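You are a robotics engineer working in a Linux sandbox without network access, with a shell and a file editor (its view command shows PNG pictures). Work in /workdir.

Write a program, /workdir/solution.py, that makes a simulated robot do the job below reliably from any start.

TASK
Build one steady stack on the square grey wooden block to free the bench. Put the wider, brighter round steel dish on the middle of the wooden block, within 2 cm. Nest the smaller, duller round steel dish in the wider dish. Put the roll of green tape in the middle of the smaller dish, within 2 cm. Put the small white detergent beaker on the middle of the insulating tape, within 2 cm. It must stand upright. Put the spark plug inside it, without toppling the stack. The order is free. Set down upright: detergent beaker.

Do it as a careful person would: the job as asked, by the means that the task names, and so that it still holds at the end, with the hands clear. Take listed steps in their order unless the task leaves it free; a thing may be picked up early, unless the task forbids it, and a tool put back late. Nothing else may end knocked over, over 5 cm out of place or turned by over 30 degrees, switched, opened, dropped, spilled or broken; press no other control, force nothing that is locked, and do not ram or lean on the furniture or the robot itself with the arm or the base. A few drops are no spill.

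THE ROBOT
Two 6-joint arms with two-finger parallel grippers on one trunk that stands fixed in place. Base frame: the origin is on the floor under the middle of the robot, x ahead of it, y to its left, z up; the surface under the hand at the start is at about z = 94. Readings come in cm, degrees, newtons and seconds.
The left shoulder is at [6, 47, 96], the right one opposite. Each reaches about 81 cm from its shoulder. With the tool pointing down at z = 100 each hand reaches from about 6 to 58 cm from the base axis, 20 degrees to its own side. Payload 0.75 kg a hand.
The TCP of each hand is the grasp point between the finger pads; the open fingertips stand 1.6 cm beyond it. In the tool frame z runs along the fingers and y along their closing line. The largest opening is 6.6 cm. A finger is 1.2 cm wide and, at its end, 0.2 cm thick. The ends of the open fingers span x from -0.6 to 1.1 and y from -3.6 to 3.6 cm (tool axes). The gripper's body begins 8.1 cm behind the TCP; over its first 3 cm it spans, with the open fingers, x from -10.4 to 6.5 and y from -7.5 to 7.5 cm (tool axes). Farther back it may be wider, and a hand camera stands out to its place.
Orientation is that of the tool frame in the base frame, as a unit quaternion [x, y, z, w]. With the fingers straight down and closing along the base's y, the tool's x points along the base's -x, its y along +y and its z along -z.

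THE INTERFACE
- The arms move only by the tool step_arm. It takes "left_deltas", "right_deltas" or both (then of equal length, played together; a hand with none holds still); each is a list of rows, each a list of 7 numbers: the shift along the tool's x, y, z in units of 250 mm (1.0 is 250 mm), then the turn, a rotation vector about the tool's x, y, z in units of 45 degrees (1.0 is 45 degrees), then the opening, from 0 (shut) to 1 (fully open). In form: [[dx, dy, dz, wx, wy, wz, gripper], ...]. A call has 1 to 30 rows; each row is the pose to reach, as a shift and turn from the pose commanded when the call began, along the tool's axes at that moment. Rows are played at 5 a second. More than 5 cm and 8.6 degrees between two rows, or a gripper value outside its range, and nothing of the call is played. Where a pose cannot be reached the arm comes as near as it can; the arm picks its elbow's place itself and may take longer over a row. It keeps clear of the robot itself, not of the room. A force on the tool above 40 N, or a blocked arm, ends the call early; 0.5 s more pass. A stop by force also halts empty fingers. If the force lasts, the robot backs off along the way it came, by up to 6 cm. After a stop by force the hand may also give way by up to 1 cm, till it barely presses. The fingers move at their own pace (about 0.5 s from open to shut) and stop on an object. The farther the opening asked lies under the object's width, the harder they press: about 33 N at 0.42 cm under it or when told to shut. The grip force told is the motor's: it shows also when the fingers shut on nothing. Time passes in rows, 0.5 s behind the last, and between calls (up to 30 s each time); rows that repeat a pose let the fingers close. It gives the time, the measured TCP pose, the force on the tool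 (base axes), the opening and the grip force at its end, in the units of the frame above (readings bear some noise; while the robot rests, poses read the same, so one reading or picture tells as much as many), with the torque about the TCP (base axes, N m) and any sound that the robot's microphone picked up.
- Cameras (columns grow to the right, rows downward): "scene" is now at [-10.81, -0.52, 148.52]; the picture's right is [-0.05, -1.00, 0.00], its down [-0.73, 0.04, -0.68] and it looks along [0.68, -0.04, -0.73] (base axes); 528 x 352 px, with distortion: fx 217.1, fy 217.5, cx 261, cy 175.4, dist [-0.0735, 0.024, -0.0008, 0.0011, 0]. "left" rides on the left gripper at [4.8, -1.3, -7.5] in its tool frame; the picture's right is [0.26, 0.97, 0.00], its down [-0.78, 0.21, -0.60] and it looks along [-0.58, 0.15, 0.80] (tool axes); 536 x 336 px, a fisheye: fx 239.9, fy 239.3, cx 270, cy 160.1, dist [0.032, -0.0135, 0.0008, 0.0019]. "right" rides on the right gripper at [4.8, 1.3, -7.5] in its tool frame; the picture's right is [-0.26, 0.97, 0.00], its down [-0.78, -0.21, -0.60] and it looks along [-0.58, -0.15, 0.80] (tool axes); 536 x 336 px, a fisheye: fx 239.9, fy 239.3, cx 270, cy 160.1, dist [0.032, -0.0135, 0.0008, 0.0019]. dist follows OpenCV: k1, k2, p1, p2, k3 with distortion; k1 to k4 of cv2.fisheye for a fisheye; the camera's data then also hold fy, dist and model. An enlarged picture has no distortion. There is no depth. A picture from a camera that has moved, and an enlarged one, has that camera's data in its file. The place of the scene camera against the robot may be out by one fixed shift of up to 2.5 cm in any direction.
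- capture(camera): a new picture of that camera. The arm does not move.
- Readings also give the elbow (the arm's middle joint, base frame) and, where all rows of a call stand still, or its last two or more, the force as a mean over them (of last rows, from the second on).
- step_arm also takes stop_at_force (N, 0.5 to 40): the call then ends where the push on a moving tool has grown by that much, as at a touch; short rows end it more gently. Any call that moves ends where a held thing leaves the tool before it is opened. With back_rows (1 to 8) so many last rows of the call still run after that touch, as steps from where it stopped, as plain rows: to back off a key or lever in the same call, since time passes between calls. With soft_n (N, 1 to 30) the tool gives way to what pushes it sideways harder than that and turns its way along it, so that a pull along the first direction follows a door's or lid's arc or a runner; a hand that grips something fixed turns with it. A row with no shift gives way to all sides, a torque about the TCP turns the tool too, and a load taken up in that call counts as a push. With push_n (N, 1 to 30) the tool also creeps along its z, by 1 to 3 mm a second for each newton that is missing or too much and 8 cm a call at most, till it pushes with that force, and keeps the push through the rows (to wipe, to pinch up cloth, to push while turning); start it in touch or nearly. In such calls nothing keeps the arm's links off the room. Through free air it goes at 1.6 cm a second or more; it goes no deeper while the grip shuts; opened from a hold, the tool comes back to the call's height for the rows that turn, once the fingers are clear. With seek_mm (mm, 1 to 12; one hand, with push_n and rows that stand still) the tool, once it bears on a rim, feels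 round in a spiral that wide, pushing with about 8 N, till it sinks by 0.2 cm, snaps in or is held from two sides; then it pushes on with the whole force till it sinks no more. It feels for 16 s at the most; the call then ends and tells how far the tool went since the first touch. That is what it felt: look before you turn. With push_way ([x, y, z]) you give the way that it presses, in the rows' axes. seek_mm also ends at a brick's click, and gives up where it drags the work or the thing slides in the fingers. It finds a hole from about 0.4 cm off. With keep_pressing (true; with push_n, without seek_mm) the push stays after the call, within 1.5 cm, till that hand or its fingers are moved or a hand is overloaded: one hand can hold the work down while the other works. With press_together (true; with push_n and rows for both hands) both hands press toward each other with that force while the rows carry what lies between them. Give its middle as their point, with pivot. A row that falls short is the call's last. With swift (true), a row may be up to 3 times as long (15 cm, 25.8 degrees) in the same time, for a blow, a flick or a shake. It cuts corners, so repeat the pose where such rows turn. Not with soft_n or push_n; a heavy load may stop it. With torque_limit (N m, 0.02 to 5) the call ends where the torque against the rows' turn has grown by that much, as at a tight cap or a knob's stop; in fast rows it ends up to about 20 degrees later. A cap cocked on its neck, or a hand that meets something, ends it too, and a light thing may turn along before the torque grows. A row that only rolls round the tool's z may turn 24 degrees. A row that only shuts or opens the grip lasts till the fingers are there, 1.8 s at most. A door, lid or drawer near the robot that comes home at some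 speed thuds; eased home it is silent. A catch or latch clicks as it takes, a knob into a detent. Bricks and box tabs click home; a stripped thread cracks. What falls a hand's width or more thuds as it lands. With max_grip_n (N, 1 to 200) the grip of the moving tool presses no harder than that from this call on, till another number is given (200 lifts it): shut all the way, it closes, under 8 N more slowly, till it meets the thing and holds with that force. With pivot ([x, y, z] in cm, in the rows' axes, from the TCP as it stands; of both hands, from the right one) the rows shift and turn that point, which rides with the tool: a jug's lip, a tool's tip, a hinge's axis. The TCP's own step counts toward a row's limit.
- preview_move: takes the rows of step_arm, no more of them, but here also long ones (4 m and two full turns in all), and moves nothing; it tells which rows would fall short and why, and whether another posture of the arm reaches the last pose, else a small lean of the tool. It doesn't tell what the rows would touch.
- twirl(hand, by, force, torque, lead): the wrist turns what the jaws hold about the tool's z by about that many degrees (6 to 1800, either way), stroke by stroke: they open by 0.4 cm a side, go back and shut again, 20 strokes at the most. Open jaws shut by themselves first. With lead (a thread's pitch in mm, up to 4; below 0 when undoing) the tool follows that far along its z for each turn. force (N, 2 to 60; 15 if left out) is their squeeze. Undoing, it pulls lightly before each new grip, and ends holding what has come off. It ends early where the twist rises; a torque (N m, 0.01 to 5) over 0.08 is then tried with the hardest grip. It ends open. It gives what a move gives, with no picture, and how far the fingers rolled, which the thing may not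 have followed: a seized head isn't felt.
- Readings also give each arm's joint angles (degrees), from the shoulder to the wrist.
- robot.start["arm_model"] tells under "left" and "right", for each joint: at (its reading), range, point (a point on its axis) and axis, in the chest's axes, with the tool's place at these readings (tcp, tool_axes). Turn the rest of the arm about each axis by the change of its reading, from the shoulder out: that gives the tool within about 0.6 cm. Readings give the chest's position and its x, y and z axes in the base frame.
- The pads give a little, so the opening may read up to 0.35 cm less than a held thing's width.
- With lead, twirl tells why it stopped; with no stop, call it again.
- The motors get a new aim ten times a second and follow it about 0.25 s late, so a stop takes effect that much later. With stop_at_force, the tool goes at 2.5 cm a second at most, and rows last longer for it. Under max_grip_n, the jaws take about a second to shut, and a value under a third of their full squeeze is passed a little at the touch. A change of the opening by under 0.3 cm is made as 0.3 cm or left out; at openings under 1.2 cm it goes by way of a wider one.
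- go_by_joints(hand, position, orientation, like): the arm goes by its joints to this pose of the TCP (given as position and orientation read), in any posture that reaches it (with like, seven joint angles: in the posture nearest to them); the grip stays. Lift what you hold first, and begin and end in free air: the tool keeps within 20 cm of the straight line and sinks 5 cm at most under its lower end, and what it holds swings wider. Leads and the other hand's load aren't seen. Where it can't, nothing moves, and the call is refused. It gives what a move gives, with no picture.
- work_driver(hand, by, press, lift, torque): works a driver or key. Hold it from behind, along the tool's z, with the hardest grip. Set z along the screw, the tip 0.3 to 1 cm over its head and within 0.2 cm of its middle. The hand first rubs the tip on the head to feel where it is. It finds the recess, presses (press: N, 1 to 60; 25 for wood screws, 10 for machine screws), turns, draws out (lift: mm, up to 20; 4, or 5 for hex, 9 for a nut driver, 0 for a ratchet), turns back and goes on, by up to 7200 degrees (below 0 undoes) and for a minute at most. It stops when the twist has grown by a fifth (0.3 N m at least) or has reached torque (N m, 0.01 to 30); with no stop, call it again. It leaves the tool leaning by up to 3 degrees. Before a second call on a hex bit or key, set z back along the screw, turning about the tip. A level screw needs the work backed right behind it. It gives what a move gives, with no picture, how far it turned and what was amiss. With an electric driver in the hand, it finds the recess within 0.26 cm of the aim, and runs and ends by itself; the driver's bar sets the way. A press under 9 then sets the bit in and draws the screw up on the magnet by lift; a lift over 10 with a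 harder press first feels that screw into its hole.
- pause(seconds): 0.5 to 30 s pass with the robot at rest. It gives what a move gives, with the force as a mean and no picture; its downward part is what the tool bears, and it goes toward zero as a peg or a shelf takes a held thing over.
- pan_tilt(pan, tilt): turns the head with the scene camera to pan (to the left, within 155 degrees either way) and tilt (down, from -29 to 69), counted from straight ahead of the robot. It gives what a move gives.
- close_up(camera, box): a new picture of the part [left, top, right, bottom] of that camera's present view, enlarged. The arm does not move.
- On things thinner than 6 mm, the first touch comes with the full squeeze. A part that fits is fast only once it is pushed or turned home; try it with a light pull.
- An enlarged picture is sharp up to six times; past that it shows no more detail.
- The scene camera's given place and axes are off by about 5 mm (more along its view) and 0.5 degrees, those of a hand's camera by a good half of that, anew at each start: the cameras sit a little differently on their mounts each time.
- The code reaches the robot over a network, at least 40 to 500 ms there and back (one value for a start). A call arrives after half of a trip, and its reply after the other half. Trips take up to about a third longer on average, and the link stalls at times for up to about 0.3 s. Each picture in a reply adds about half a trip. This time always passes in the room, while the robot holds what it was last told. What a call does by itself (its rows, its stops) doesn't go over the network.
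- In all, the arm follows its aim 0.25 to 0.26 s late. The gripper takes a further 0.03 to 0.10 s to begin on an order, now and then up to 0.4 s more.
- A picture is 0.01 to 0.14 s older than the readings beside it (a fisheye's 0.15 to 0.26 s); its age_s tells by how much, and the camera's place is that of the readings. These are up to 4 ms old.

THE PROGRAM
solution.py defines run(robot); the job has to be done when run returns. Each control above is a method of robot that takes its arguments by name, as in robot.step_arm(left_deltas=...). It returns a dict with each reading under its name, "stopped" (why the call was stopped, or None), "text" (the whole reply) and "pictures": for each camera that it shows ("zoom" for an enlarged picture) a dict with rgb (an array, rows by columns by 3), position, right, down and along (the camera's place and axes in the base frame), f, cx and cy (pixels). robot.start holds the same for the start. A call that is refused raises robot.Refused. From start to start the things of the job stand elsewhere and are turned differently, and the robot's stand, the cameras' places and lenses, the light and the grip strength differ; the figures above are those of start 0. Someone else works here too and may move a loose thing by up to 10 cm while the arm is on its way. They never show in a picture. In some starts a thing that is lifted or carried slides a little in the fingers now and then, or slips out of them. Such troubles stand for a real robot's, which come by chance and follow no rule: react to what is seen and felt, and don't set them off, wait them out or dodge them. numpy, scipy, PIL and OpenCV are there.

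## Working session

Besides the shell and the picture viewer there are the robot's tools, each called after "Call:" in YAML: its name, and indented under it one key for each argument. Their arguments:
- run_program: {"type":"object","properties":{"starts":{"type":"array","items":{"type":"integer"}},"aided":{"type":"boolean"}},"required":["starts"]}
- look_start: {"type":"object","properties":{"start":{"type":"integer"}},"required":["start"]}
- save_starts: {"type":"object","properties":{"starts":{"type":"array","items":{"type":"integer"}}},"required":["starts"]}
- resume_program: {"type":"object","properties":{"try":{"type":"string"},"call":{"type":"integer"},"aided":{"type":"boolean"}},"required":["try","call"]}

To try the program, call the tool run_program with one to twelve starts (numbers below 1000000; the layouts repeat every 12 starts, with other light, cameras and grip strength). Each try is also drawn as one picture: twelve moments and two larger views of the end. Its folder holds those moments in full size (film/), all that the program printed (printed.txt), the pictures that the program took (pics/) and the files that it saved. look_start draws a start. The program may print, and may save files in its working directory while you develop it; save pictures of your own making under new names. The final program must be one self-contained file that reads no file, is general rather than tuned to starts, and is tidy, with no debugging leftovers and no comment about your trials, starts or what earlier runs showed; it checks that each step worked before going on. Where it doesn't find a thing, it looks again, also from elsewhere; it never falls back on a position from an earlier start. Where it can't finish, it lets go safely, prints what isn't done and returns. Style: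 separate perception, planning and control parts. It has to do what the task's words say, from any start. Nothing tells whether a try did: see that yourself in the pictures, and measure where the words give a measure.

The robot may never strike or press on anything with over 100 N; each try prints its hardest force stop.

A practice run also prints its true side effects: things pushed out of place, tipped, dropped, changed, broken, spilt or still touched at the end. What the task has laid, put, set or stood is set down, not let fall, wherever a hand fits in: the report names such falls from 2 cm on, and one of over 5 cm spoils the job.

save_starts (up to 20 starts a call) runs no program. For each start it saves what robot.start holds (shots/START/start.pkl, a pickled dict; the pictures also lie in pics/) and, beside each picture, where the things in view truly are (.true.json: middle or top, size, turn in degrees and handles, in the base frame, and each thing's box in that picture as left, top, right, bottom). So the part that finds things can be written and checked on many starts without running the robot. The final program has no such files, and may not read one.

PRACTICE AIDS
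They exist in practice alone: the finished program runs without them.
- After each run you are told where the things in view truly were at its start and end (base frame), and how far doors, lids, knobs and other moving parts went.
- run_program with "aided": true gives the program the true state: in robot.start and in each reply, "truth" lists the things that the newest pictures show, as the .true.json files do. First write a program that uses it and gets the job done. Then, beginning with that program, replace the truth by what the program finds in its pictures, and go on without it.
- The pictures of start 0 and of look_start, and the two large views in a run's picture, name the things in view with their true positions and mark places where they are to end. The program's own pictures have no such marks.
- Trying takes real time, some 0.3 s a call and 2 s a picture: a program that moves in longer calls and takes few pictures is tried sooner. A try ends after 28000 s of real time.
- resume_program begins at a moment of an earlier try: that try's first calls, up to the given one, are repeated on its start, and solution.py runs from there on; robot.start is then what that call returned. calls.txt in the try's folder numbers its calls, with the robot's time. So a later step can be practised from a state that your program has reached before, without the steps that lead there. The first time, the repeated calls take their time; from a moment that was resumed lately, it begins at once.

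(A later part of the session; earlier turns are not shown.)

```bash
cd /workdir && cat src/e_control.py src/f_task.py
```

```text
# ============================================================================
# Control
# ============================================================================

class Setback(Exception):
    """A step did not go as planned; the job looks again and goes on from what it finds."""


class Link:
    """Passes calls to the robot and keeps its latest readings."""

    def __init__(self, robot):
        self.robot, self.readings = robot, robot.start

    def act(self, control, **arguments):
        try:
            self.readings = getattr(self.robot, control)(**arguments)
        except self.robot.Refused as refusal:
            raise Setback(f"{control} was refused: {refusal}") from refusal
        return self.readings

    def close_up(self, camera, box):
        return self.robot.close_up(camera=camera, box=[int(v) for v in box])["pictures"]["zoom"]


class Arm:
    """Moves one arm along joint paths, making up for the way its soft joints trail."""

    # How far a joint rests from its command after it has moved up, and after it has moved down.
    TRAIL = np.array([(-0.25, -0.45, -0.15, -0.3, -0.3, -0.3), (0.25, 1.5, 1.05, 0.3, 0.3, 0.3)])
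    PARKED = np.array([0.0, -12.0, 82.0, 0.0, 105.0, 0.0])
    PICTURE_BOX = (90, 0, 450, 60)

    def __init__(self, link, hand):
        self.link, self.hand = link, hand
        self.kinematics = Kinematics(link.readings, hand)
        self.trail = self.TRAIL.copy()
        self.command = raised(self.read_pose, 0.22)
        self.opening = Gripper.OPEN
        self.force = 40.0
        self.mount_error = None
        self.sighted = False

    @property
    def read_pose(self):
        pose = shift(self.link.readings[self.hand + "_position"])
        pose[:3, :3] = Rotation.from_quat(self.link.readings[self.hand + "_orientation"]).as_matrix()
        return pose

    @property
    def pose(self):
        return self.kinematics.corrected(self.read_pose)

    @property
    def joints(self):
        return self.kinematics.solve(self.read_pose)

    @property
    def width(self):
        return self.link.readings[self.hand + "_width"]

    def hulls(self):
        """Sets of points whose hulls cover the arm."""
        cube = box_points(np.full(3, -4.5), np.full(3, 4.5), 9)
        links = self.kinematics.links(self.joints)
        return ([transform(self.pose, part) for part in Gripper.BODY + Gripper.fingers(self.width)]
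                + [(part[:, None] + cube).reshape(-1, 3) for part in (links[:7], links[7:])])

    def _play(self, commands, **options):
        """Send tool poses as rows; raise a Setback if the robot ends them early."""
        steps = inverse(self.command) @ commands
        rows = np.c_[origin(steps) / 25, rotation_vector(steps) / 45,
                     np.full(len(steps), self.opening / Gripper.OPEN)]
        reply = self.link.act("step_arm", **{self.hand + "_deltas": rows.tolist()},
                              max_grip_n=self.force, **options)
        self.command = commands[-1]
        if reply["stopped"] or any("out of reach" in key for key in reply):
            self.command = self.read_pose
            raise Setback(f"the {self.hand} arm stopped early: {reply['stopped'] or 'out of reach'}")

    def follow(self, corners, pace, free=True):
        """Go through joint corners at a pace in cm a row; free says that nothing will be touched."""
        dense = np.vstack([np.linspace(a, b, 24) for a, b in zip(corners, corners[1:])])
        poses = self.kinematics.frames(dense)[2]
        steps = inverse(poses[:-1]) @ poses[1:]
        effort = np.maximum(norm(origin(steps)) / pace, norm(rotation_vector(steps)) / min(2.5 * pace, 6.0))
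        effort = np.r_[0, np.cumsum(effort)]
        count = int(np.ceil(effort[-1])) + 2
        speed = np.minimum(np.minimum(np.arange(count), np.arange(count)[::-1]) / 2 + 0.5, 1)
        marks = np.r_[0, np.cumsum(speed)] / speed.sum() * effort[-1]
        path = np.stack([np.interp(marks, effort, column) for column in dense.T], 1)

        trail, aims = self.joints - self.kinematics.solve(self.command), []
        for before, joints in zip(path, path[1:]):
            edge = np.where(joints > before, *self.trail)
            room = np.minimum(10 * np.abs(joints - before), 1.0)
            trail = trail + np.clip(edge - trail, -room, room)
            aims.append(joints - trail)
        commands = self.kinematics.frames(aims)[2]
        while len(commands):
            within = norm(rotation_vector(inverse(self.command) @ commands[:30])) < 110
            count = len(within) if within.all() else within.argmin()
            self._play(commands[:count])
            commands = commands[count:]
        if free:
            last = path[-1] - path[max(len(path) - 3, 0)]
            seen = np.clip(self.joints - self.kinematics.solve(self.command),
                           self.TRAIL[0] - 0.6, self.TRAIL[1] + 0.6)
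            for edge, moved in zip(self.trail, (last > 0.3, last < -0.3)):
                edge[moved] += 0.5 * (seen - edge)[moved]

    def glide(self, target, pace=1.2, free=True):
        """Take the tool straight to a pose."""
        corners = self.kinematics.inverse(straight_line(self.pose, target, 6))
        if not np.isfinite(self.kinematics.strain(corners[1:], slack=3)).all():
            raise Setback("the pose is out of reach")
        self.follow(np.vstack([self.joints, corners[1:]]), pace, free)

    def is_at(self, target, within):
        return (norm(origin(target) - origin(self.pose)) < within
                and norm(rotation_vector(target @ inverse(self.pose))) < 10 * within)

    def reach(self, target, within):
        """Glide to a pose in free air and take out what is left of the miss."""
        for _ in range(3):
            if not self.is_at(target, within):
                self.glide(target)

    def grip(self, opening, force=None):
        self.opening, self.force = opening, force or self.force
        self._play(np.stack([self.command] * 4))

    def release(self, opening):
        """Open the fingers to an opening, or as much further as it takes for them to let go."""
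        for _ in range(3):
            self.grip(min(max(opening, self.width + 0.6), Gripper.OPEN))
            if self.link.readings[self.hand + "_finger_force"] < 1.5 or self.width < self.opening:
                break

    def view(self):
        """The hand camera's picture with the fingers left out; it calibrates the mount on them."""
        view = View(self.link.close_up(self.hand, self.PICTURE_BOX))
        mount = inverse(self.read_pose) @ view.pose
        if self.mount_error is None and self.width > Gripper.OPEN - 0.1:
            view.pose = mount
            self.mount_error = finger_offset(view, np.eye(4))
        if self.mount_error is not None:
            mount = shift(-self.mount_error) @ mount
        view.pose = self.pose @ mount
        for finger, side in zip(Gripper.fingers(self.width), (-1, 1)):
            view.hide(transform(self.pose, np.vstack([finger + 0.12 * way for way in (Z, Y, -Y, -X)])))
        return view


class Head:
    """Takes sharp, wide pictures of the bench with the scene camera."""

    TILT = 42
    TILES = [(left, top, left + 192, top + 128) for top in (62, 162) for left in (0, 168, 336)]

    def __init__(self, link):
        self.link = link
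        self.first_pan = link.readings["head pan, tilt"][0]
        self.correction = np.eye(4)

    def view(self, pan, arms):
        self.link.act("pan_tilt", pan=self.first_pan + pan, tilt=self.TILT)
        view = View(stitch([self.link.close_up("scene", box) for box in self.TILES]))
        view.pose = self.correction @ view.pose
        for arm in arms:
            for hull in arm.hulls():
                view.hide(hull)
        return view


# ============================================================================
# Task
# ============================================================================

class Impasse(Exception):
    """The job cannot be taken any further."""


class Explorer:
    """Moves the arms about the bench and keeps the scene up to date with what the cameras show."""

    def __init__(self, robot):
        link = Link(robot)
        self.arms = [Arm(link, hand) for hand in ("left", "right")]
        self.head = Head(link)
        self.scene = Scene()
        self.planner = Planner(self.scene, self.arms)
        self.block = self.scene.things[0]
        self.move = None

    def load(self, arm):
        """Points on what an arm holds, in its tool frame, or None."""
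        if self.scene.held is not None and self.move.arm is arm:
            return transform(inverse(self.move.grasp.pose), self.scene.held.shape.skin)
        return None

    def travel(self, arm, joints):
        """Take an arm to a posture, over everything that is in the way, with the other one parked."""
        if joints is not arm.PARKED:
            self.park(other for other in self.arms if other is not arm)
        load = self.load(arm)
        route = self.planner.route(arm.kinematics, arm.joints, joints, max(arm.opening, arm.width), load)
        arm.follow(route, 3.6 if load is None else 2.4)

    def park(self, arms):
        for arm in arms:
            if np.abs(arm.joints - arm.PARKED)[:3].max() > 12:
                self.travel(arm, arm.PARKED)

    def look(self, arm):
        """Take a hand picture; update the load, the arm's error and the things. Gives those seen."""
        view, loaded = arm.view(), self.load(arm) is not None
        if loaded:
            self._check_load(view)
        first = not any(other.sighted for other in self.arms)
        off = (0.3, 0.3, 1.5) if arm.sighted else (1.5, 0.6, 3.5) if first else (0.6, 0.6, 3.5)
        expected = view.pose
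        seen = self.scene.register(view, origin(arm.pose), np.repeat(off, (2, 1, 3)))
        if len(seen) >= (1 if arm.sighted else 2):
            true = view.pose @ inverse(expected) @ arm.pose
            if first:
                rebase = shift((origin(arm.pose) - origin(true)) * (1, 1, 0))
                for body in self.scene.standing() + [view]:
                    body.pose = rebase @ body.pose
                self.head.correction, true = rebase @ self.head.correction, rebase @ true
            arm.kinematics.learn(arm.read_pose, true)
            arm.sighted = True
        for thing in self.scene.standing():
            if thing in seen:
                thing.confirm()
            elif arm.sighted and self.scene.denies(view, thing):
                thing.confirmed = False
        if loaded:
            self.scene.held.pose = arm.pose @ inverse(self.move.grasp.pose)
        return view, seen

    def _check_load(self, view):
        """Measure how the load sits in the fingers, and leave it out of the picture."""
        move, held = self.move, self.scene.held
        held.pose = move.arm.pose @ inverse(move.grasp.pose)
        if any(self.scene.track(view, held, np.repeat(off, 3)) for off in ((0.3, 4), (0.5, 9), (0.9, 16))):
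            move.grasp = replace(move.grasp, pose=inverse(held.pose) @ move.arm.pose)
            move.unseen = 0
        else:
            move.unseen += 1
            if move.unseen <= 2 or not move.grasp.fits(move.arm.width):
                raise Setback(f"the {held.name} is not seen in the hand")
        view.hide(held.skin())

    def watch(self, arm, thing):
        """Make sure from where the hand is that a thing is in its place, and that nothing near has moved."""
        view, seen = self.look(arm)
        pile = self.scene.pile(thing)
        if set(pile) & set(self.scene.in_view(view)) and not set(pile) & set(seen):
            thing.confirmed = False
        doubtful = [other for other in self.scene.standing()
                    if not other.confirmed and norm(other.place - thing.place) < 16]
        for other in doubtful:
            if other.on_bench() and self.scene.pile(other) == [other]:
                before = other.place
                if self.scene.find(view, other, before, 13) and norm(other.place - before) > 1:
                    raise Setback(f"the {other.name} has moved")
        if not thing.confirmed:
            raise Setback(f"the {thing.name} is not seen in its place")
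        return thing in seen

    def nearest_arm(self, point):
        if self.scene.held is not None:
            return self.move.arm
        return min(self.arms, key=lambda arm: norm(point - arm.kinematics.shoulder) - 16 * arm.sighted)

    def look_at(self, arm, point, distance):
        if self.load(arm) is None:
            arm.opening = Gripper.OPEN
        self.travel(arm, self.planner.viewpoint(arm.kinematics, point, distance, self.load(arm)))
        return self.look(arm)

    def survey(self, point, anyhow, distance=28, about=None):
        """Look down on a point with a hand; drop the beliefs it disproves and seek the missing things."""
        arm = self.nearest_arm(point)
        view, _ = self.look_at(arm, point, distance)
        for thing in self.scene.standing():
            if arm.sighted and not thing.confirmed and (thing is about or self.scene.denies(view, thing)):
                self.scene.refute(thing)
        for thing in self.scene.missing():
            self.scene.find(view, thing, point, 40, anyhow)

    def scan(self, pan, anyhow):
        """Search a head picture for the missing things."""
        self.park(self.arms)
        view = self.head.view(pan, self.arms)
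        for _ in range(2):
            for thing in self.scene.missing():
                around = (view.aim(), 55) if self.block.pose is None else (self.block.place, 48)
                self.scene.find(view, thing, *around, anyhow)
            expected = view.pose
            self.scene.register(view, view.eye, (0.05, 0.05, 1.0, 0.4, 0.4, 0.05))
            self.head.correction = view.pose @ inverse(expected) @ self.head.correction

    def sweep(self, angle, anyhow):
        """Survey the bench beside the middle of the known things."""
        if self.scene.standing():
            middle = np.mean([thing.place for thing in self.scene.standing()], axis=0) * (1, 1, 0) + BENCH_Z * Z
            swing = turn(Z, angle, self.nearest_arm(middle).kinematics.shoulder)
            self.survey(transform(swing, middle[None])[0], anyhow)

    def locate(self, wanted, looks):
        """Take further looks, each a (method, angle), until the wanted things are confirmed."""
        def lacking():
            return [thing for thing in wanted if not thing.confirmed and thing is not self.scene.held]

        def verify():
            for thing, distance in product(wanted, (22, 26)):
                if thing in lacking() and thing.pose is not None:
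                    self.survey(thing.place, True, distance, about=thing)

        verify()
        for thing in wanted:
            if thing in lacking() and thing.last_place is not None:
                self.survey(thing.last_place * (1, 1, 0) + BENCH_Z * Z, True)
                verify()
        for method, angle in looks:
            if lacking():
                method(angle, True)
                verify()
        return not lacking()


class Handler(Explorer):
    """Picks things up and sets them down, checking each step with the hand's camera."""

    def pick(self, move):
        arm, thing, grasp = move.arm, move.thing, move.grasp
        self.move, arm.opening = move, grasp.opening
        hover = arm.kinematics.eased(backed_off(thing.pose @ grasp.pose, HOVER))
        self.travel(arm, arm.kinematics.inverse(hover))
        for _ in range(2):
            if not self.watch(arm, thing):
                thing.confirmed = False
                raise Setback(f"the {thing.name} is not seen from the hand")
            arm.reach(backed_off(thing.pose @ grasp.pose, 3.0), within=0.25)
        arm.glide(thing.pose @ grasp.pose, 0.7, free=False)
        arm.grip(0.0, grasp.force)
        if not grasp.fits(arm.width):
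            thing.confirmed = False
            raise Setback(f"the fingers did not close on the {thing.name}")
        self.scene.held, move.grasp = thing, replace(grasp, pose=inverse(thing.pose) @ arm.pose)
        arm.glide(arm.kinematics.eased(raised(arm.pose, 4.0)))
        self.look(arm)

    def placing(self):
        """Where to set the load down as it is now held: at its goal if that can be, or else aside."""
        move = self.move
        for goal, slack in product((move.goal, None), (0.0, 0.3, 0.6)):
            if goal is not None and (move.unseen >= 2 or goal.base is not None and not goal.base.confirmed):
                continue
            move.goal = goal or self.planner.aside(move.thing)
            cost, pose = self.planner.best_place(move.arm, move.thing, move.grasp, move.goal, slack)
            if np.isfinite(cost):
                return pose
        raise Impasse(f"the {move.thing.name} cannot be set down as it is held")

    def place(self):
        pose = self.placing()
        move = self.move
        arm, thing, goal = move.arm, move.thing, move.goal
        offset = shift(-goal.seat()) @ pose

        def tool(height):
            return raised(shift(goal.seat()) @ offset @ move.grasp.pose, height)

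        def check():
            if goal.base is None:
                self.look(arm)
            else:
                self.watch(arm, goal.base)
            if np.isinf(self.planner.rate(arm.kinematics, tool(0)[None], thing, goal.release(move.grasp), 0.8)):
                raise Setback(f"the {thing.name} has shifted in the hand")

        self.travel(arm, arm.kinematics.inverse(arm.kinematics.eased(tool(HOVER + 2))))
        check()
        for height in (3.5, 1.5, 1.5, 1.5):
            arm.reach(tool(height), within=0.2)
            check()
            if height < 2 and arm.is_at(tool(height), 0.35):
                break
        arm.glide(tool(-0.15), 0.5, free=False)
        arm.release(goal.release(move.grasp))
        self.scene.held = None
        thing.pose, thing.doubt, thing.confirmed = shift(goal.seat()) @ offset, ASKEW, False
        self.withdraw()
        self.look(arm)

    def withdraw(self):
        """Take the hand up and away from what it was about to take or to leave."""
        arm = self.move.arm
        way = backed_off if self.scene.held is None else raised
        arm.glide(arm.kinematics.eased(way(arm.pose, HOVER)))

    def regain(self):
        """After a setback, find out whether the load is still in the hand, and get clear."""
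        move, held = self.move, self.scene.held
        if move is None:
            return
        if held is not None:
            move.arm.grip(0.0)
            held.pose = move.arm.pose @ inverse(move.grasp.pose)
            if not move.grasp.fits(move.arm.width):
                self.scene.held = None
                held.lose()
        if self.scene.held is None and move.arm.opening == 0:
            move.arm.release(move.grasp.release)
        try:
            if self.planner.is_low(move.arm.pose):
                self.withdraw()
        finally:
            self.move = None if self.scene.held is None else move


class Job(Handler):
    """Builds the stack from the bottom up, and repairs it where it is not as it should be."""

    STEPS = 28
    FRESH, SETTLED = 1.1, 1.7

    def __init__(self, robot):
        super().__init__(robot)
        self.pieces = self.scene.things[1:]
        self.goals = {thing: (Inside if thing.shape is PLUG_SHAPE else OnTop)(base)
                      for base, thing in zip(self.scene.things, self.pieces)}
        self.hemmed_in = None
        self.looks = [(self.scan, 0), (self.sweep, 0), (self.sweep, 25), (self.sweep, -25), (self.scan, 30),
                      (self.scan, -30), (self.sweep, 48), (self.sweep, -48)]

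    def stacked(self):
        """The things that are in their places, from the bottom up."""
        def met(thing, within):
            goal = self.goals[thing]
            return thing in self.scene.standing() and goal.base.pose is not None and goal.met_by(thing, within)

        done = list(takewhile(lambda thing: met(thing, self.SETTLED), self.pieces))
        return done if not done or met(done[-1], self.FRESH) else done[:-1]

    def next_move(self, stacked):
        """Clear the stack of what lies in it out of turn, or else add the next thing to it."""
        self.scene.widen_area()
        strays = [thing for thing in self.pieces[len(stacked) + 1:] if thing.confirmed
                  and (thing is self.hemmed_in or not thing.on_bench())]
        thing = max(strays, key=lambda stray: stray.place[2], default=self.pieces[len(stacked)])
        move = (self.planner.direct(thing, self.planner.aside(thing)) if strays
                else self.planner.move(thing, self.goals[thing]))
        if not np.isfinite(move.cost) and stacked and np.isfinite(
                Planner(self.scene, self.arms, ignored=stacked).direct(thing, None).cost):
            self.hemmed_in = thing
            move = self.planner.direct(stacked[-1], self.planner.aside(stacked[-1]))
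        if not np.isfinite(move.cost):
            raise Impasse(f"no hand can take the {thing.name} to its place")
        return move

    def get_bearings(self):
        """Find the things with the head, and then with a hand, which calibrates its arm on them."""
        for method, angle in self.looks[:4]:
            if self.scene.missing() or not any(arm.sighted for arm in self.arms):
                method(angle, False)

    def advance(self):
        """Make one move; tell whether there is more to do."""
        if self.scene.held is not None:
            self.locate([self.move.goal.base] if self.move.goal.base else [], self.looks)
        else:
            wanted = self.scene.things[:len(self.stacked()) + 2]
            if not self.locate(wanted, self.looks):
                raise Impasse("not found: " + ", ".join(t.name for t in wanted if not t.confirmed))
            stacked = self.stacked()
            if len(stacked) == len(self.pieces):
                return False
            if not self.pieces[len(stacked)].confirmed:
                return True
            move = self.next_move(stacked)
            if not move.arm.sighted:
                self.look_at(move.arm, (move.thing.place + self.block.place) / 2, 28)
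                return True
            self.pick(move)
        self.place()
        move, self.move = self.move, None
        if move.thing is self.hemmed_in:
            self.hemmed_in = None
        if isinstance(move.goal, Inside):
            self.peer_into(move.arm, move.goal.base, move.thing)
        return True

    def peer_into(self, arm, cup, thing):
        """Look into a cup to see whether a thing is in it."""
        thing.lose()
        for distance in (13, 17):
            view, seen = self.look_at(arm, cup.place + cup.shape.height * Z, distance)
            if cup in seen and self.scene.find_inside(view, thing, cup):
                break

    def run(self):
        shaken = False
        for step in range(self.STEPS):
            try:
                if step == 0:
                    self.get_bearings()
                if shaken:
                    shaken = False
                    self.regain()
                if not self.advance():
                    break
            except Setback as setback:
                print(f"Looking again: {setback}.")
                shaken = True
            except Impasse as impasse:
                print(f"Stopping: {impasse}.")
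                break
        self.park(self.arms)
        undone = [thing.name for thing in self.pieces if thing not in self.stacked()]
        print("Not in place: " + ", ".join(undone) + "." if undone else "The stack is complete.")


def run(robot):
    Job(robot).run()
```

```bash
cd /workdir && cat dev/debug.py dev/common.py dev/sheet.py build.sh
```

```text
# ---------------------------------------------------------------- development only
import pickle, time, traceback
np.set_printoptions(precision=2, suppress=True, linewidth=200)
_NAMES = ['wood offcut','steel parts dish','oil dish','insulating tape','beaker of detergent','spark plug']
_S = dict(n=0, truth={}, t0=time.time(), views=[])
def _log(*a):
    with open('log.txt','a') as f: print(*a, file=f)
def _wrap(cls, name):
    def deco(f):
        old = getattr(cls, name); setattr(cls, name, lambda *a, **k: f(old, *a, **k))
    return deco
def _truth(t):
    i = [x.name for x in make_things()].index(t.name); T = _S['truth'].get(_NAMES[i])
    if T is None or t.pose is None: return ''
    mid = transform(t.pose, np.array([[0,0,0 if i==5 else t.shape.height/2]]))[0]
    return f" err{mid-np.array(T['centre'])} tilt{angle_between(z_axis(t.pose),Z):.0f}/{T.get('tilt',0):.0f}"
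def _draw(view, things, label, k=1):
    img = (255*(view.colour/255)**.8*(.65+.35*view.clear[...,None])).astype(np.uint8).copy()
    for t in things:
        if t.pose is None: continue
        for u,v in np.clip(view.project(seen_outline(view.eye,t,things)[0]),-99,3000):
            cv2.circle(img,(int(round(u*16)),int(round(v*16))),12,(255,0,0),-1,cv2.LINE_AA,4)
    _S['n'] += 1
    cv2.putText(img,f"{_S['n']} {label}",(4,18),0,.6,(255,255,0),2)
    cv2.imwrite(f"v{_S['n']:03d}.jpg", img[...,::-1], [cv2.IMWRITE_JPEG_QUALITY,88])
@_wrap(Link,'close_up')
def _(old, self, camera, box):
    r = self.robot.close_up(camera=camera, box=[int(v) for v in box]); _S['calls']=_S.get('calls',0)+1
    _note(r)
    return r['pictures']['zoom']
@_wrap(Link,'act')
def _(old, self, control, **k):
    _S['calls']=_S.get('calls',0)+1
    return old(self, control, **k)
@_wrap(Arm,'view')
def _(old, self):
    had = self.mount_error is not None
    v = old(self); _S['view'] = v; _S['vpose'] = v.pose.copy(); _S['vclear']=v.clear.copy()
    if not had: _log('  mount', self.hand, self.mount_error)
    return v
@_wrap(Head,'view')
def _(old, self, *a):
    v = old(self, *a); _S['view'] = v; return v
@_wrap(Explorer,'scan')
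def _(old, self, *a, **k):
    r = old(self, *a, **k); _draw(_S['view'], self.scene.things, 'scan')
    _log(f"#{_S['n']} scan", *[f'\n     {t.name} {t.place if t.pose is not None else None} {support(_S["view"],t,self.scene.standing())[0] if t.pose is not None else 0:.2f}{_truth(t)}' for t in self.scene.things])
    return r
@_wrap(Explorer,'look')
def _(old, self, arm, *a, **k):
    seen = []; t0 = time.time(); _S['view'] = None
    before = dict(poses=[t.pose for t in self.scene.things], doubts=[t.doubt for t in self.scene.things], held=self.scene.held and self.scene.things.index(self.scene.held), grasp=self.move and self.move.grasp.pose, sighted=arm.sighted, tool=arm.pose, width=arm.width)
    try:
        r = old(self, arm, *a, **k); seen = r[1]; return r
    finally:
        v = _S['view']; sc = self.scene
        if v is not None:
            clear = v.clear; v.clear = _S['vclear']; v._fields = {}
            _draw(v, sc.things, arm.hand)
            pickle.dump(dict(before, png=cv2.imencode('.png',v.colour.astype(np.uint8))[1], f=v.focal, c=v.centre, pose=_S['vpose'], after=v.pose, after_poses=[t.pose for t in sc.things], truth=dict(_S['truth'])), open(f"v{_S['n']:03d}.pkl",'wb'))
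            out = f"#{_S['n']} look c{_S['calls']} {time.time()-t0:.1f}s bias {arm.kinematics.error.ravel()}"
            for t in sc.things:
                if t.pose is None: continue
                v.clear = _S['vclear'] if t is sc.held else clear; v._fields = {}
                s, share = support(v, t, sc.standing())
                if share > .1: out += f"\n     {'H' if t is sc.held else '+' if t in seen else '-'} {t.name[:6]} {s:.2f}@{share:.2f}{_truth(t)}"
                if t is sc.held: out += f" grasp {origin(self.move.grasp.pose)} {z_axis(self.move.grasp.pose)}"
            _log(out); v.clear = clear; v._fields = {}
@_wrap(Arm,'follow')
def _(old, self, corners, pace, *a, **k):
    try: old(self, corners, pace, *a, **k)
    finally:
        r = self.link.readings; want = self.kinematics.frames(corners[-1])[2]
        _log(f"  c{_S['calls']} t{r['time_s']:.0f} {self.hand[0]} to {origin(self.kinematics.corrected(want))} miss {origin(self.read_pose)-origin(want)} {norm(rotation_vector(self.read_pose@inverse(want))):.1f} F{np.round(r[self.hand+'_force'])} w{self.width} trail {np.round(self.joints-self.kinematics.solve(self.command),1)}", r['stopped'] or '', *[f'{k}: {r[k]}' for k in r if 'sound' in k or 'heard' in k])
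@_wrap(Arm,'grip')
def _(old, self, *a, **k):
    p = self.read_pose
    try: old(self, *a, **k)
    finally:
        r = self.link.readings
        _log(f"  c{_S['calls']} grip {a} w{self.width} f{r[self.hand+'_finger_force']} moved {origin(self.read_pose)-origin(p)} F{np.round(r[self.hand+'_force'])}", r['stopped'] or '', *[f'{k}: {r[k]}' for k in r if 'sound' in k or 'heard' in k])
@_wrap(Handler,'pick')
def _(old, self, m):
    _log(f'== pick {m.thing.name} {m.arm.hand} {type(m.goal).__name__} cost {m.cost:.1f} q {np.round(m.arm.kinematics.inverse(m.thing.pose@m.grasp.pose))} grasp {origin(m.grasp.pose)} {z_axis(m.grasp.pose)}'); return old(self, m)
@_wrap(Handler,'place')
def _(old, self):
    _log(f'== place {self.move.thing.name} {type(self.move.goal).__name__}'); return old(self)
@_wrap(Scene,'_best_match')
def _(old, self, view, thing, rests, spread, level, centre, reach):
    t0=time.time(); r = old(self, view, thing, rests, spread, level, centre, reach)
    if r[1] is not None: _log(f'   ? {thing.name} rests{len(rests)} z{level:.0f} score {r[0]:.2f} at {origin(r[1])}{_truth(replace(thing,pose=r[1]))} {time.time()-t0:.1f}s')
    return r
@_wrap(Scene,'find_inside')
def _(old, self, view, thing, cup):
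    r = old(self, view, thing, cup); _log('   ? inside', r, r and support(view, thing, self.standing()), _truth(thing)); return r
@_wrap(Thing,'lose')
def _(old, self):
    _log('!! lost', self.name); old(self)
    if traceback.extract_stack()[-3].name!='peer_into': _S.setdefault('setbacks',[]).append(f"#{_S['n']} lost {self.name}")
def _note(r):
    for t in r.get('truth',[]):
        o = _S['truth'].get(t['name']); job = _S.get('job')
        mine = job and job.move and _NAMES[job.scene.things.index(job.move.thing)]==t['name'] and (job.scene.held is not None or not job.move.thing.confirmed)
        if o and t['name'] in _NAMES and not mine and norm(np.array(o['centre'])-t['centre'])>0.7:
            m = f"MOVED {t['name']} {o['centre']}->{t['centre']} tilt {t.get('tilt',0)}"; _log('!!', m); _S.setdefault('setbacks',[]).append(f"#{_S['n']} {t['name'][:9]} moved {norm(np.array(o['centre'])-t['centre']):.1f}")
        _S['truth'][t['name']] = t
@_wrap(Job,'run')
def _(old, self):
    _S['job'] = self; return old(self)
@_wrap(Setback,'__init__')
def _(old, self, *a):
    _log('!! setback', *a); _S.setdefault('setbacks',[]).append(f"#{_S['n']} {a[0][:70]}"); old(self, *a)
_run = run
_print = print
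def print(*a, **k):
    if 'file' in k or not str(a[0]).startswith('Looking again'): _print(*a, **k)
def run(robot):
    try: _run(robot)
    except Exception:
        _log(traceback.format_exc()); print(traceback.format_exc()[-250:])
    print('real %.0f s, %d looks' % (time.time()-_S['t0'], _S['n']), *_S.get('setbacks',[])[:8], sep='; ')
import glob, pickle, time, sys
import numpy as np, cv2
for f in sorted(glob.glob('/workdir/src/*.py')): exec(compile(open(f).read(), f, 'exec'))
np.set_printoptions(precision=2, suppress=True, linewidth=180)
NAMES=['wood offcut','steel parts dish','oil dish','insulating tape','beaker of detergent','spark plug']
def load(run):
    log = pickle.load(open(f'/workdir/runs/{run}/log.pkl','rb'))
    T={}
    for e in log:
        for t in e[2].get('truth',[]): T.setdefault(t['name'],t)
    return log,T
def true_pose(t,i):
    c=np.array(t['centre'])
    if i==5: return shift(c)@turn(Z,t['yaw'])@turn(Y,90)
    return shift([c[0],c[1],t['foot_top_z'][0]])@turn(Z,t['yaw'])
def overlay(view, things, k=1, img=None, col=(255,0,0)):
    if img is None:
        img=(view.colour*(.6+.4*view.clear[...,None])).astype(np.uint8); img=cv2.resize(img,None,fx=k,fy=k,interpolation=cv2.INTER_CUBIC)
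    for t in things:
        if t.pose is None: continue
        for u,v in (view.project(pictured_outline(view,t,things)[0])+.5)*k-.5:
            cv2.circle(img,(int(round(u*16)),int(round(v*16))),12,col,-1,cv2.LINE_AA,4)
    return img
def save(img,f): cv2.imwrite(f,img[...,::-1])
def grid(ims,cols):
    h=max(i.shape[0] for i in ims); w=max(i.shape[1] for i in ims)
    W=np.zeros((h*((len(ims)+cols-1)//cols),w*cols,3),np.uint8)
    for k,i in enumerate(ims): W[k//cols*h:k//cols*h+i.shape[0],k%cols*w:k%cols*w+i.shape[1]]=i
    return W
def loadv(run,n):
    d=pickle.load(open(f'/workdir/runs/{run}/v{n:03d}.pkl','rb'))
    P=d['pose']; rgb=cv2.imdecode(d['png'],1)
    v=View(dict(rgb=rgb,right=P[:3,0],down=P[:3,1],along=P[:3,2],position=P[:3,3],f=d['f'],cx=d['c'][0],cy=d['c'][1]))
    v.colour=rgb.astype(np.float32); v.tone=np.sqrt(v.colour); v.lightness=np.log(v.colour.min(2)+8)
    for finger in Gripper.fingers(d['width']): v.hide(transform(d['tool'], np.vstack([finger + 0.12 * way for way in (Z, Y, -Y, -X)])))
    return v,d
import sys,cv2,numpy as np
run=sys.argv[1]; size=int(sys.argv[2]); cols=int(sys.argv[3]); ims=[]
for a in sys.argv[4:]:
    r=a.split('-'); 
    for n in range(int(r[0]),int(r[-1])+1):
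        im=cv2.imread(f'/workdir/runs/{run}/v{n:03d}.jpg')
        if im is None: continue
        k=size/max(im.shape[:2]); im=cv2.resize(im,None,fx=k,fy=k,interpolation=cv2.INTER_AREA); ims.append(im)
h=max(i.shape[0] for i in ims)
W=np.zeros((h*((len(ims)+cols-1)//cols),size*cols,3),np.uint8)
for k,i in enumerate(ims): W[k//cols*h:k//cols*h+i.shape[0],k%cols*size:k%cols*size+i.shape[1]]=i[:,:size]
cv2.imwrite('/tmp/s.png',W)
#!/bin/bash
# build.sh [debug]
cd /workdir; cat src/*.py > solution.py
[ "$1" = debug ] && cat dev/debug.py >> solution.py
python3 -m py_compile solution.py && wc -l solution.py
```

```bash
cd /workdir && head -70 runs/010_start4/log.txt; echo ------; grep -v '^  c' runs/010_start5/log.txt | head -90
```

```text
  c1 t3 l to [ 29.59  46.98 116.28] miss [-0.19  0.07  0.18] 1.2 F[10. -2. 12.] w6.59 trail [ 0.4  0.6  0.2 -0.8 -0.3  0. ] 
   ? wooden block rests1 z94 score 0.77 at [37.5  12.35 94.  ] err[ 1.3   0.45 -0.  ] tilt0/0 1.7s
   ? wide dish rests1 z94 score 0.90 at [39.53 -9.1  94.  ] err[1.33 0.7  0.  ] tilt0/0 0.5s
   ? small dish rests1 z94 score 0.75 at [38.18 33.39 94.  ] err[1.48 0.29 0.05] tilt0/0 0.5s
   ? tape rests1 z94 score 0.94 at [51.16 20.3  94.  ] err[1.36 0.4  0.05] tilt0/0 0.6s
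   ? beaker rests1 z94 score 0.85 at [51.92  8.4  94.  ] err[ 1.22  0.5  -0.05] tilt0/0 0.6s
   ? spark plug rests1 z94 score 0.40 at [50.83 30.41 95.16] err[ 0.83  0.21 -0.04] tilt90/0 8.5s
   ? spark plug rests1 z94 score 0.39 at [ 61.63 -26.82  95.16] err[ 11.63 -57.02  -0.04] tilt90/0 9.5s
#1 scan 
     wooden block [37.78 12.4  94.  ] 0.72 err[ 1.58  0.5  -0.  ] tilt0/0 
     wide dish [39.44 -9.32 94.  ] 0.85 err[1.24 0.48 0.  ] tilt0/0 
     small dish [38.03 33.41 94.  ] 0.74 err[1.33 0.31 0.05] tilt0/0 
     tape [50.98 20.24 94.  ] 0.95 err[1.18 0.34 0.05] tilt0/0 
     beaker [51.83  8.34 94.  ] 0.84 err[ 1.13  0.44 -0.05] tilt0/0 
     spark plug None 0.00
  c9 t22 l to [ 44.52  12.19 116.51] miss [ 0.11 -0.08  0.05] 0.5 F[-7.  6. -5.] w6.59 trail [ 0.2 -0.2  0.7 -0.1 -0.  -0.2] 
  mount left [ 0.05 -0.25  0.02]
#2 look c10 1.5s bias [ 0.    0.    0.11 -3.92  0.22  1.76]
     - wooden 0.48@0.55 err[ 0.45  0.27 -0.  ] tilt0/0
     + wide d 0.85@0.85 err[0.17 0.47 0.  ] tilt0/0
     + tape 0.93@1.00 err[-0.05  0.    0.05] tilt0/0
     + beaker 0.89@1.00 err[-0.02  0.07 -0.05] tilt0/0
   ? spark plug rests1 z94 score 0.42 at [ 56.92 -11.66  95.16] err[  6.92 -41.86  -0.04] tilt90/0 3.7s
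  c11 t28 l to [ 40.24   8.09 109.97] miss [0.01 0.06 0.21] 0.3 F[ 4. -4.  8.] w6.59 trail [ 0.2 -0.4 -0.2 -0.  -0.2  0. ] 
#3 look c12 1.4s bias [ 0.18  0.09  0.31 -3.74 -0.74  2.57]
     - wooden 0.36@0.74 err[ 0.45  0.27 -0.  ] tilt0/0
     + wide d 0.88@0.46 err[0.05 0.52 0.  ] tilt0/0
     + tape 0.94@1.00 err[-0.05  0.02  0.05] tilt0/0
     + beaker 0.89@0.84 err[-0.07  0.08 -0.05] tilt0/0
     - spark  0.28@1.00 err[  6.92 -41.86  -0.04] tilt90/0
!! lost wooden block
!! lost spark plug
   ? spark plug rests1 z94 score 0.41 at [ 55.83 -10.29  95.16] err[  5.83 -40.49  -0.04] tilt90/0 3.1s
   ? spark plug rests1 z95 score 0.22 at [ 34.49 -11.81  96.56] err[-15.51 -42.01   1.36] tilt90/0 1.4s
   ? spark plug rests1 z96 score 0.25 at [47.14 21.37 97.06] err[-2.86 -8.83  1.86] tilt90/0 1.2s
   ? spark plug rests1 z94 score 0.18 at [49.74  6.77 95.56] err[ -0.26 -23.43   0.36] tilt90/0 0.5s
  c13 t36 l to [ 38.75   9.78 116.32] miss [-0.08 -0.33 -0.56] 0.6 F[ -2.   2. -11.] w6.59 trail [-0.1  1.4  1.4 -0.1 -0.7 -0.3] 
#4 look c14 1.4s bias [ 0.18 -0.08 -0.19 -3.49 -0.14  1.72]
     + wide d 0.80@0.66 err[-0.02  0.63  0.  ] tilt0/0
     + tape 0.93@1.00 err[-0.02  0.08  0.05] tilt0/0
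     + beaker 0.83@0.95 err[-0.04  0.13 -0.05] tilt0/0
     + spark  0.51@1.00 err[  5.97 -40.59  -0.04] tilt90/0
   ? wooden block rests1 z94 score 0.07 at [ 47.7  -13.34  94.  ] err[ 11.5  -25.24   0.  ] tilt0/0 0.5s
  c15 t41 l to [ 29.77  46.9  116.09] miss [-0.3   0.03  0.05] 1.0 F[11. -1. 10.] w6.59 trail [ 1.   0.4  0.5 -0.9 -0.7  0.9] 
   ? wooden block rests1 z94 score 0.44 at [85.9   0.55 94.  ] err[ 49.7  -11.35   0.  ] tilt0/0 1.7s
#5 scan 
     wooden block [85.9   0.55 94.  ] 0.47 err[ 49.7  -11.35   0.  ] tilt0/0 
     wide dish [38.15 -9.26 94.  ] 0.90 err[-0.05  0.54  0.  ] tilt0/0 
     small dish [36.81 33.03 94.  ] 0.74 err[ 0.11 -0.07  0.05] tilt0/0 
     tape [49.72 20.   94.  ] 0.94 err[-0.08  0.1   0.05] tilt0/0 
     beaker [50.49  8.15 94.  ] 0.79 err[-0.21  0.25 -0.05] tilt0/0 
     spark plug [ 55.77 -11.14  95.16] 0.47 err[  5.77 -41.34  -0.04] tilt90/0
  c23 t49 l to [ 59.77  15.74 110.77] miss [0.1  0.08 0.01] 0.1 F[-17.  11.  -8.] w6.59 trail [ 0.4 -0.3  0.9 -0.4  0.1 -0. ] 
#6 look c24 1.6s bias [ 0.06 -0.13 -0.19 -3.56 -0.12  1.2 ]
     - wooden 0.17@1.00 err[ 49.7  -11.35   0.  ] tilt0/0
     + beaker 0.94@0.27 err[-0.08  0.23 -0.05] tilt0/0
!! lost wooden block
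   ? wooden block rests1 z94 score 0.36 at [66.22 -8.95 94.  ] err[ 30.02 -20.85   0.  ] tilt0/0 1.3s
  c25 t53 l to [ 44.27  10.03 116.38] miss [ 0.2  -0.22 -0.69] 1.0 F[ 16. -15.  12.] w6.59 trail [ 0.2  1.7 -0.1 -0.2 -0.4 -0. ] 
#7 look c26 1.2s bias [ 0.01  0.21  0.2  -4.38 -0.48  1.95]
     + wide d 0.86@0.68 err[-0.1   0.49  0.  ] tilt0/0
     + tape 0.93@0.76 err[-0.13  0.03  0.05] tilt0/0
     + beaker 0.92@1.00 err[-0.19  0.07 -0.05] tilt0/0
     - spark  0.38@1.00 err[  5.77 -41.34  -0.04] tilt90/0
   ? wooden block rests1 z94 score 0.17 at [ 81.67 -10.14  94.  ] err[ 45.47 -22.04   0.  ] tilt0/0 0.5s
  c27 t56 l to [ 56.29  29.59 116.38] miss [ 0.03 -0.46 -0.45] 0.8 F[10. -5.  2.] w6.59 trail [ 0.   1.7  0.2 -0.4 -0.1  0. ] 
#8 look c28 1.3s bias [-0.03  0.13  0.22 -4.87 -0.32  1.91]
     + tape 0.94@0.38 err[-0.06  0.1   0.05] tilt0/0
     - beaker 0.28@0.11 err[-0.19  0.07 -0.05] tilt0/0
   ? wooden block rests1 z94 score 0.49 at [94.84 23.51 94.  ] err[58.64 11.61  0.  ] tilt0/0 1.1s
------
   ? wooden block rests1 z94 score 0.68 at [35.32 13.68 94.  ] err[ 0.82  0.38 -0.  ] tilt0/0 3.7s
   ? wide dish rests1 z94 score 0.80 at [39.6  -5.41 94.  ] err[0.6  0.49 0.  ] tilt0/0 1.0s
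   ? small dish rests1 z94 score 0.72 at [41.96 33.54 94.  ] err[0.46 0.24 0.05] tilt0/0 1.1s
   ? tape rests1 z94 score 0.95 at [50.13 20.12 94.  ] err[0.53 0.42 0.05] tilt0/0 1.1s
   ? beaker rests1 z94 score 0.78 at [52.34  9.9  94.  ] err[ 0.54  0.5  -0.05] tilt0/0 1.2s
   ? spark plug rests1 z94 score 0.41 at [ 61.41 -26.83  95.16] err[  6.91 -63.53  -0.04] tilt90/0 9.7s
#1 scan 
     wooden block [35.15 13.6  94.  ] 0.77 err[ 0.65  0.3  -0.  ] tilt0/0 
     wide dish [39.57 -5.62 94.  ] 0.86 err[0.57 0.28 0.  ] tilt0/0 
     small dish [41.73 33.5  94.  ] 0.72 err[0.23 0.2  0.05] tilt0/0 
     tape [49.91 20.01 94.  ] 0.95 err[0.31 0.31 0.05] tilt0/0 
     beaker [52.22  9.78 94.  ] 0.78 err[ 0.42  0.38 -0.05] tilt0/0 
     spark plug [ 61.41 -26.83  95.16] 0.37 err[  6.91 -63.53  -0.04] tilt90/0
  mount left [ 0.03 -0.32 -0.48]
#2 look c10 2.2s bias [ 0.    0.    0.17  3.42  0.04 -2.31]
     - wooden 0.35@0.14 err[ 0.18  0.73 -0.  ] tilt0/0
     + wide d 0.88@0.75 err[0.19 0.81 0.  ] tilt0/0
     + tape 0.93@0.55 err[-0.22  0.73  0.05] tilt0/0
     + beaker 0.89@1.00 err[-0.11  0.75 -0.05] tilt0/0
     - spark  0.16@0.21 err[  6.44 -63.1   -0.04] tilt90/0
#3 look c12 1.5s bias [ 0.07  0.11 -0.08  1.13 -0.3  -3.2 ]
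     + wooden 0.93@0.93 err[-0.05  0.59 -0.  ] tilt0/0
     + wide d 0.82@0.46 err[0.2  0.86 0.  ] tilt0/0
     + tape 0.94@1.00 err[-0.16  0.76  0.05] tilt0/0
     + beaker 0.94@0.38 err[-0.07  0.78 -0.05] tilt0/0
== pick wide dish left OnTop cost 0.0 q [-52.  41.  53.  -7.  72. -69.] grasp [-1.99  6.92  3.87] [ 0.09 -0.26 -0.96]
#4 look c14 1.2s bias [-0.05  0.29 -0.11  1.89 -0.22 -2.97]
     + wooden 0.84@0.24 err[-0.03  0.55 -0.  ] tilt0/0
     + wide d 0.92@0.74 err[0.16 0.72 0.  ] tilt0/0
     + beaker 0.89@0.14 err[-0.13  0.76 -0.05] tilt0/0
#5 look c16 1.1s bias [-0.08  0.3  -0.18  1.6  -0.42 -2.99]
     + wooden 0.94@0.17 err[-0.03  0.54 -0.  ] tilt0/0
     + wide d 0.86@0.58 err[0.17 0.7  0.  ] tilt0/0
#6 look c20 1.5s bias [-0.07  0.29 -0.19  1.56 -0.48 -2.97]
     + wooden 0.92@0.18 err[-0.03  0.56 -0.  ] tilt0/0
     H wide d 0.90@0.42 err[ 0.18  0.61 -0.03] tilt4/4 grasp [-1.91  6.83  3.8 ] [ 0.1  -0.31 -0.94]
== place wide dish OnTop
#7 look c22 1.7s bias [-0.06  0.28 -0.19  1.54 -0.5  -2.98]
     + wooden 0.99@0.18 err[-0.02  0.56 -0.  ] tilt0/0
     H wide d 0.89@0.42 err[ 0.13  0.51 -0.24] tilt1/1 grasp [-1.88  6.9   3.94] [ 0.1  -0.31 -0.94]
#8 look c25 1.5s bias [-0.07  0.29 -0.19  1.56 -0.48 -2.99]
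     + wooden 0.98@0.14 err[-0.03  0.55 -0.  ] tilt0/0
     H wide d 0.90@0.42 err[ 0.14  0.45 -0.32] tilt0/1 grasp [-1.9   6.92  3.99] [ 0.09 -0.31 -0.94]
#9 look c27 2.0s bias [-0.07  0.29 -0.19  1.56 -0.48 -2.99]
     - wooden 0.98@0.12 err[-0.03  0.55 -0.  ] tilt0/0
     H wide d 0.88@0.43 err[ 0.06  0.35 -0.36] tilt0/1 grasp [-1.89  6.96  4.06] [ 0.1  -0.31 -0.94]
     - beaker 0.22@0.17 err[-0.13  0.76 -0.05] tilt0/0
!! setback the wooden block is not seen in its place
#10 look c31 2.0s bias [-0.06  0.16  0.06  1.87 -0.27 -3.39]
     - wooden 0.47@0.47 err[-0.03  0.55 -0.  ] tilt0/0
     H wide d 0.89@0.44 err[0.1  0.73 0.02] tilt24/25 grasp [-1.74  6.99  4.24] [ 0.11 -0.31 -0.95]
     + tape 0.94@1.00 err[-0.13  0.79  0.05] tilt0/0
     + beaker 0.89@0.82 err[-0.07  0.82 -0.05] tilt0/0
!! lost wooden block
#11 look c33 1.6s bias [-0.07  0.17  0.15  2.21 -0.42 -3.34]
     H wide d 0.86@0.44 err[0.17 0.61 0.04] tilt27/28 grasp [-1.93  7.07  4.05] [ 0.15 -0.32 -0.93]
     + tape 0.94@1.00 err[-0.14  0.79  0.05] tilt0/0
     + beaker 0.89@1.00 err[-0.06  0.81 -0.05] tilt0/0
   ? wooden block rests1 z94 score 0.00 at [34.44 14.04 94.  ] err[-0.06  0.74  0.  ] tilt0/0 0.3s
   ? wooden block rests1 z94 score 0.34 at [86.36  1.35 94.  ] err[ 51.86 -11.95   0.  ] tilt0/0 1.8s
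   ? wooden block rests1 z94 score 0.34 at [86.41  1.25 94.  ] err[ 51.91 -12.05   0.  ] tilt0/0 1.6s
#12 scan 
     wooden block None 0.00 
     wide dish [ 33.43   6.76 109.57] 0.11 err[  4.07 -34.49  -0.46] tilt27/21 
     small dish [41.17 33.76 94.  ] 0.72 err[-0.33  0.46  0.05] tilt0/0 
     tape [49.36 20.31 94.  ] 0.93 err[-0.24  0.61  0.05] tilt0/0 
     beaker [51.7 10.1 94. ] 0.78 err[-0.1   0.7  -0.05] tilt0/0 
     spark plug [ 60.94 -26.4   95.16] 0.27 err[  6.44 -63.1   -0.04] tilt90/0
#13 look c43 1.9s bias [-0.09  0.1   0.16  3.14 -0.07 -3.01]
     H wide d 0.94@0.45 err[ 0.07  0.69 -0.  ] tilt39/40 grasp [-1.46  7.03  4.32] [ 0.12 -0.3  -0.95]
     + tape 0.95@0.54 err[-0.16  0.67  0.05] tilt0/0
     + beaker 0.86@0.77 err[-0.13  0.69 -0.05] tilt0/0
   ? wooden block rests1 z94 score 0.18 at [87.   25.23 94.  ] err[52.5  11.93  0.  ] tilt0/0 0.3s
#14 look c45 1.6s bias [-0.09  0.1   0.16  3.14 -0.07 -3.01]
     H wide d 0.84@0.46 err[-0.04  0.4  -0.22] tilt36/37 grasp [-1.26  7.12  4.47] [ 0.15 -0.28 -0.95]
   ? wooden block rests1 z94 score 0.30 at [73.42 46.25 94.  ] err[38.92 32.95 -0.  ] tilt0/0 0.4s
#15 look c47 1.9s bias [-0.09  0.1   0.16  3.14 -0.07 -3.01]
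     H wide d 0.90@0.48 err[ 0.29  0.72 -0.08] tilt37/37 grasp [-1.08  7.31  4.72] [ 0.15 -0.27 -0.95]
     - spark  0.43@1.00 err[  6.44 -63.1   -0.04] tilt90/0
   ? wooden block rests1 z94 score 0.47 at [33.7 -4.7 94. ] err[ -0.8 -18.   -0. ] tilt0/0 1.2s
#16 look c49 1.6s bias [-0.09  0.1   0.16  3.14 -0.07 -3.01]
     - wooden 0.78@0.44 err[ -0.8 -18.   -0. ] tilt0/0
     H wide d 0.89@0.48 err[ 0.27  0.58 -0.15] tilt36/37 grasp [-1.07  7.33  4.8 ] [ 0.15 -0.27 -0.95]
     - spark  0.41@0.38 err[  6.44 -63.1   -0.04] tilt90/0
!! lost wooden block
   ? wooden block rests1 z94 score 0.26 at [40.45 -1.36 94.  ] err[  5.95 -14.66   0.  ] tilt0/0 0.8s
   ? wooden block rests1 z94 score 0.36 at [31.58 70.74 94.  ] err[-2.92 57.44 -0.  ] tilt0/0 1.7s
   ? wooden block rests1 z94 score 0.37 at [31.54 70.91 94.  ] err[-2.96 57.61 -0.  ] tilt0/0 1.7s
#17 scan 
     wooden block None 0.00 
```

```bash
cd /workdir && python3 dev/sheet.py 010_start4 640 3 1-6 && cp /tmp/s.png /tmp/s4.png && python3 dev/sheet.py 010_start5 480 4 1-12
```

```text
(no output)
```

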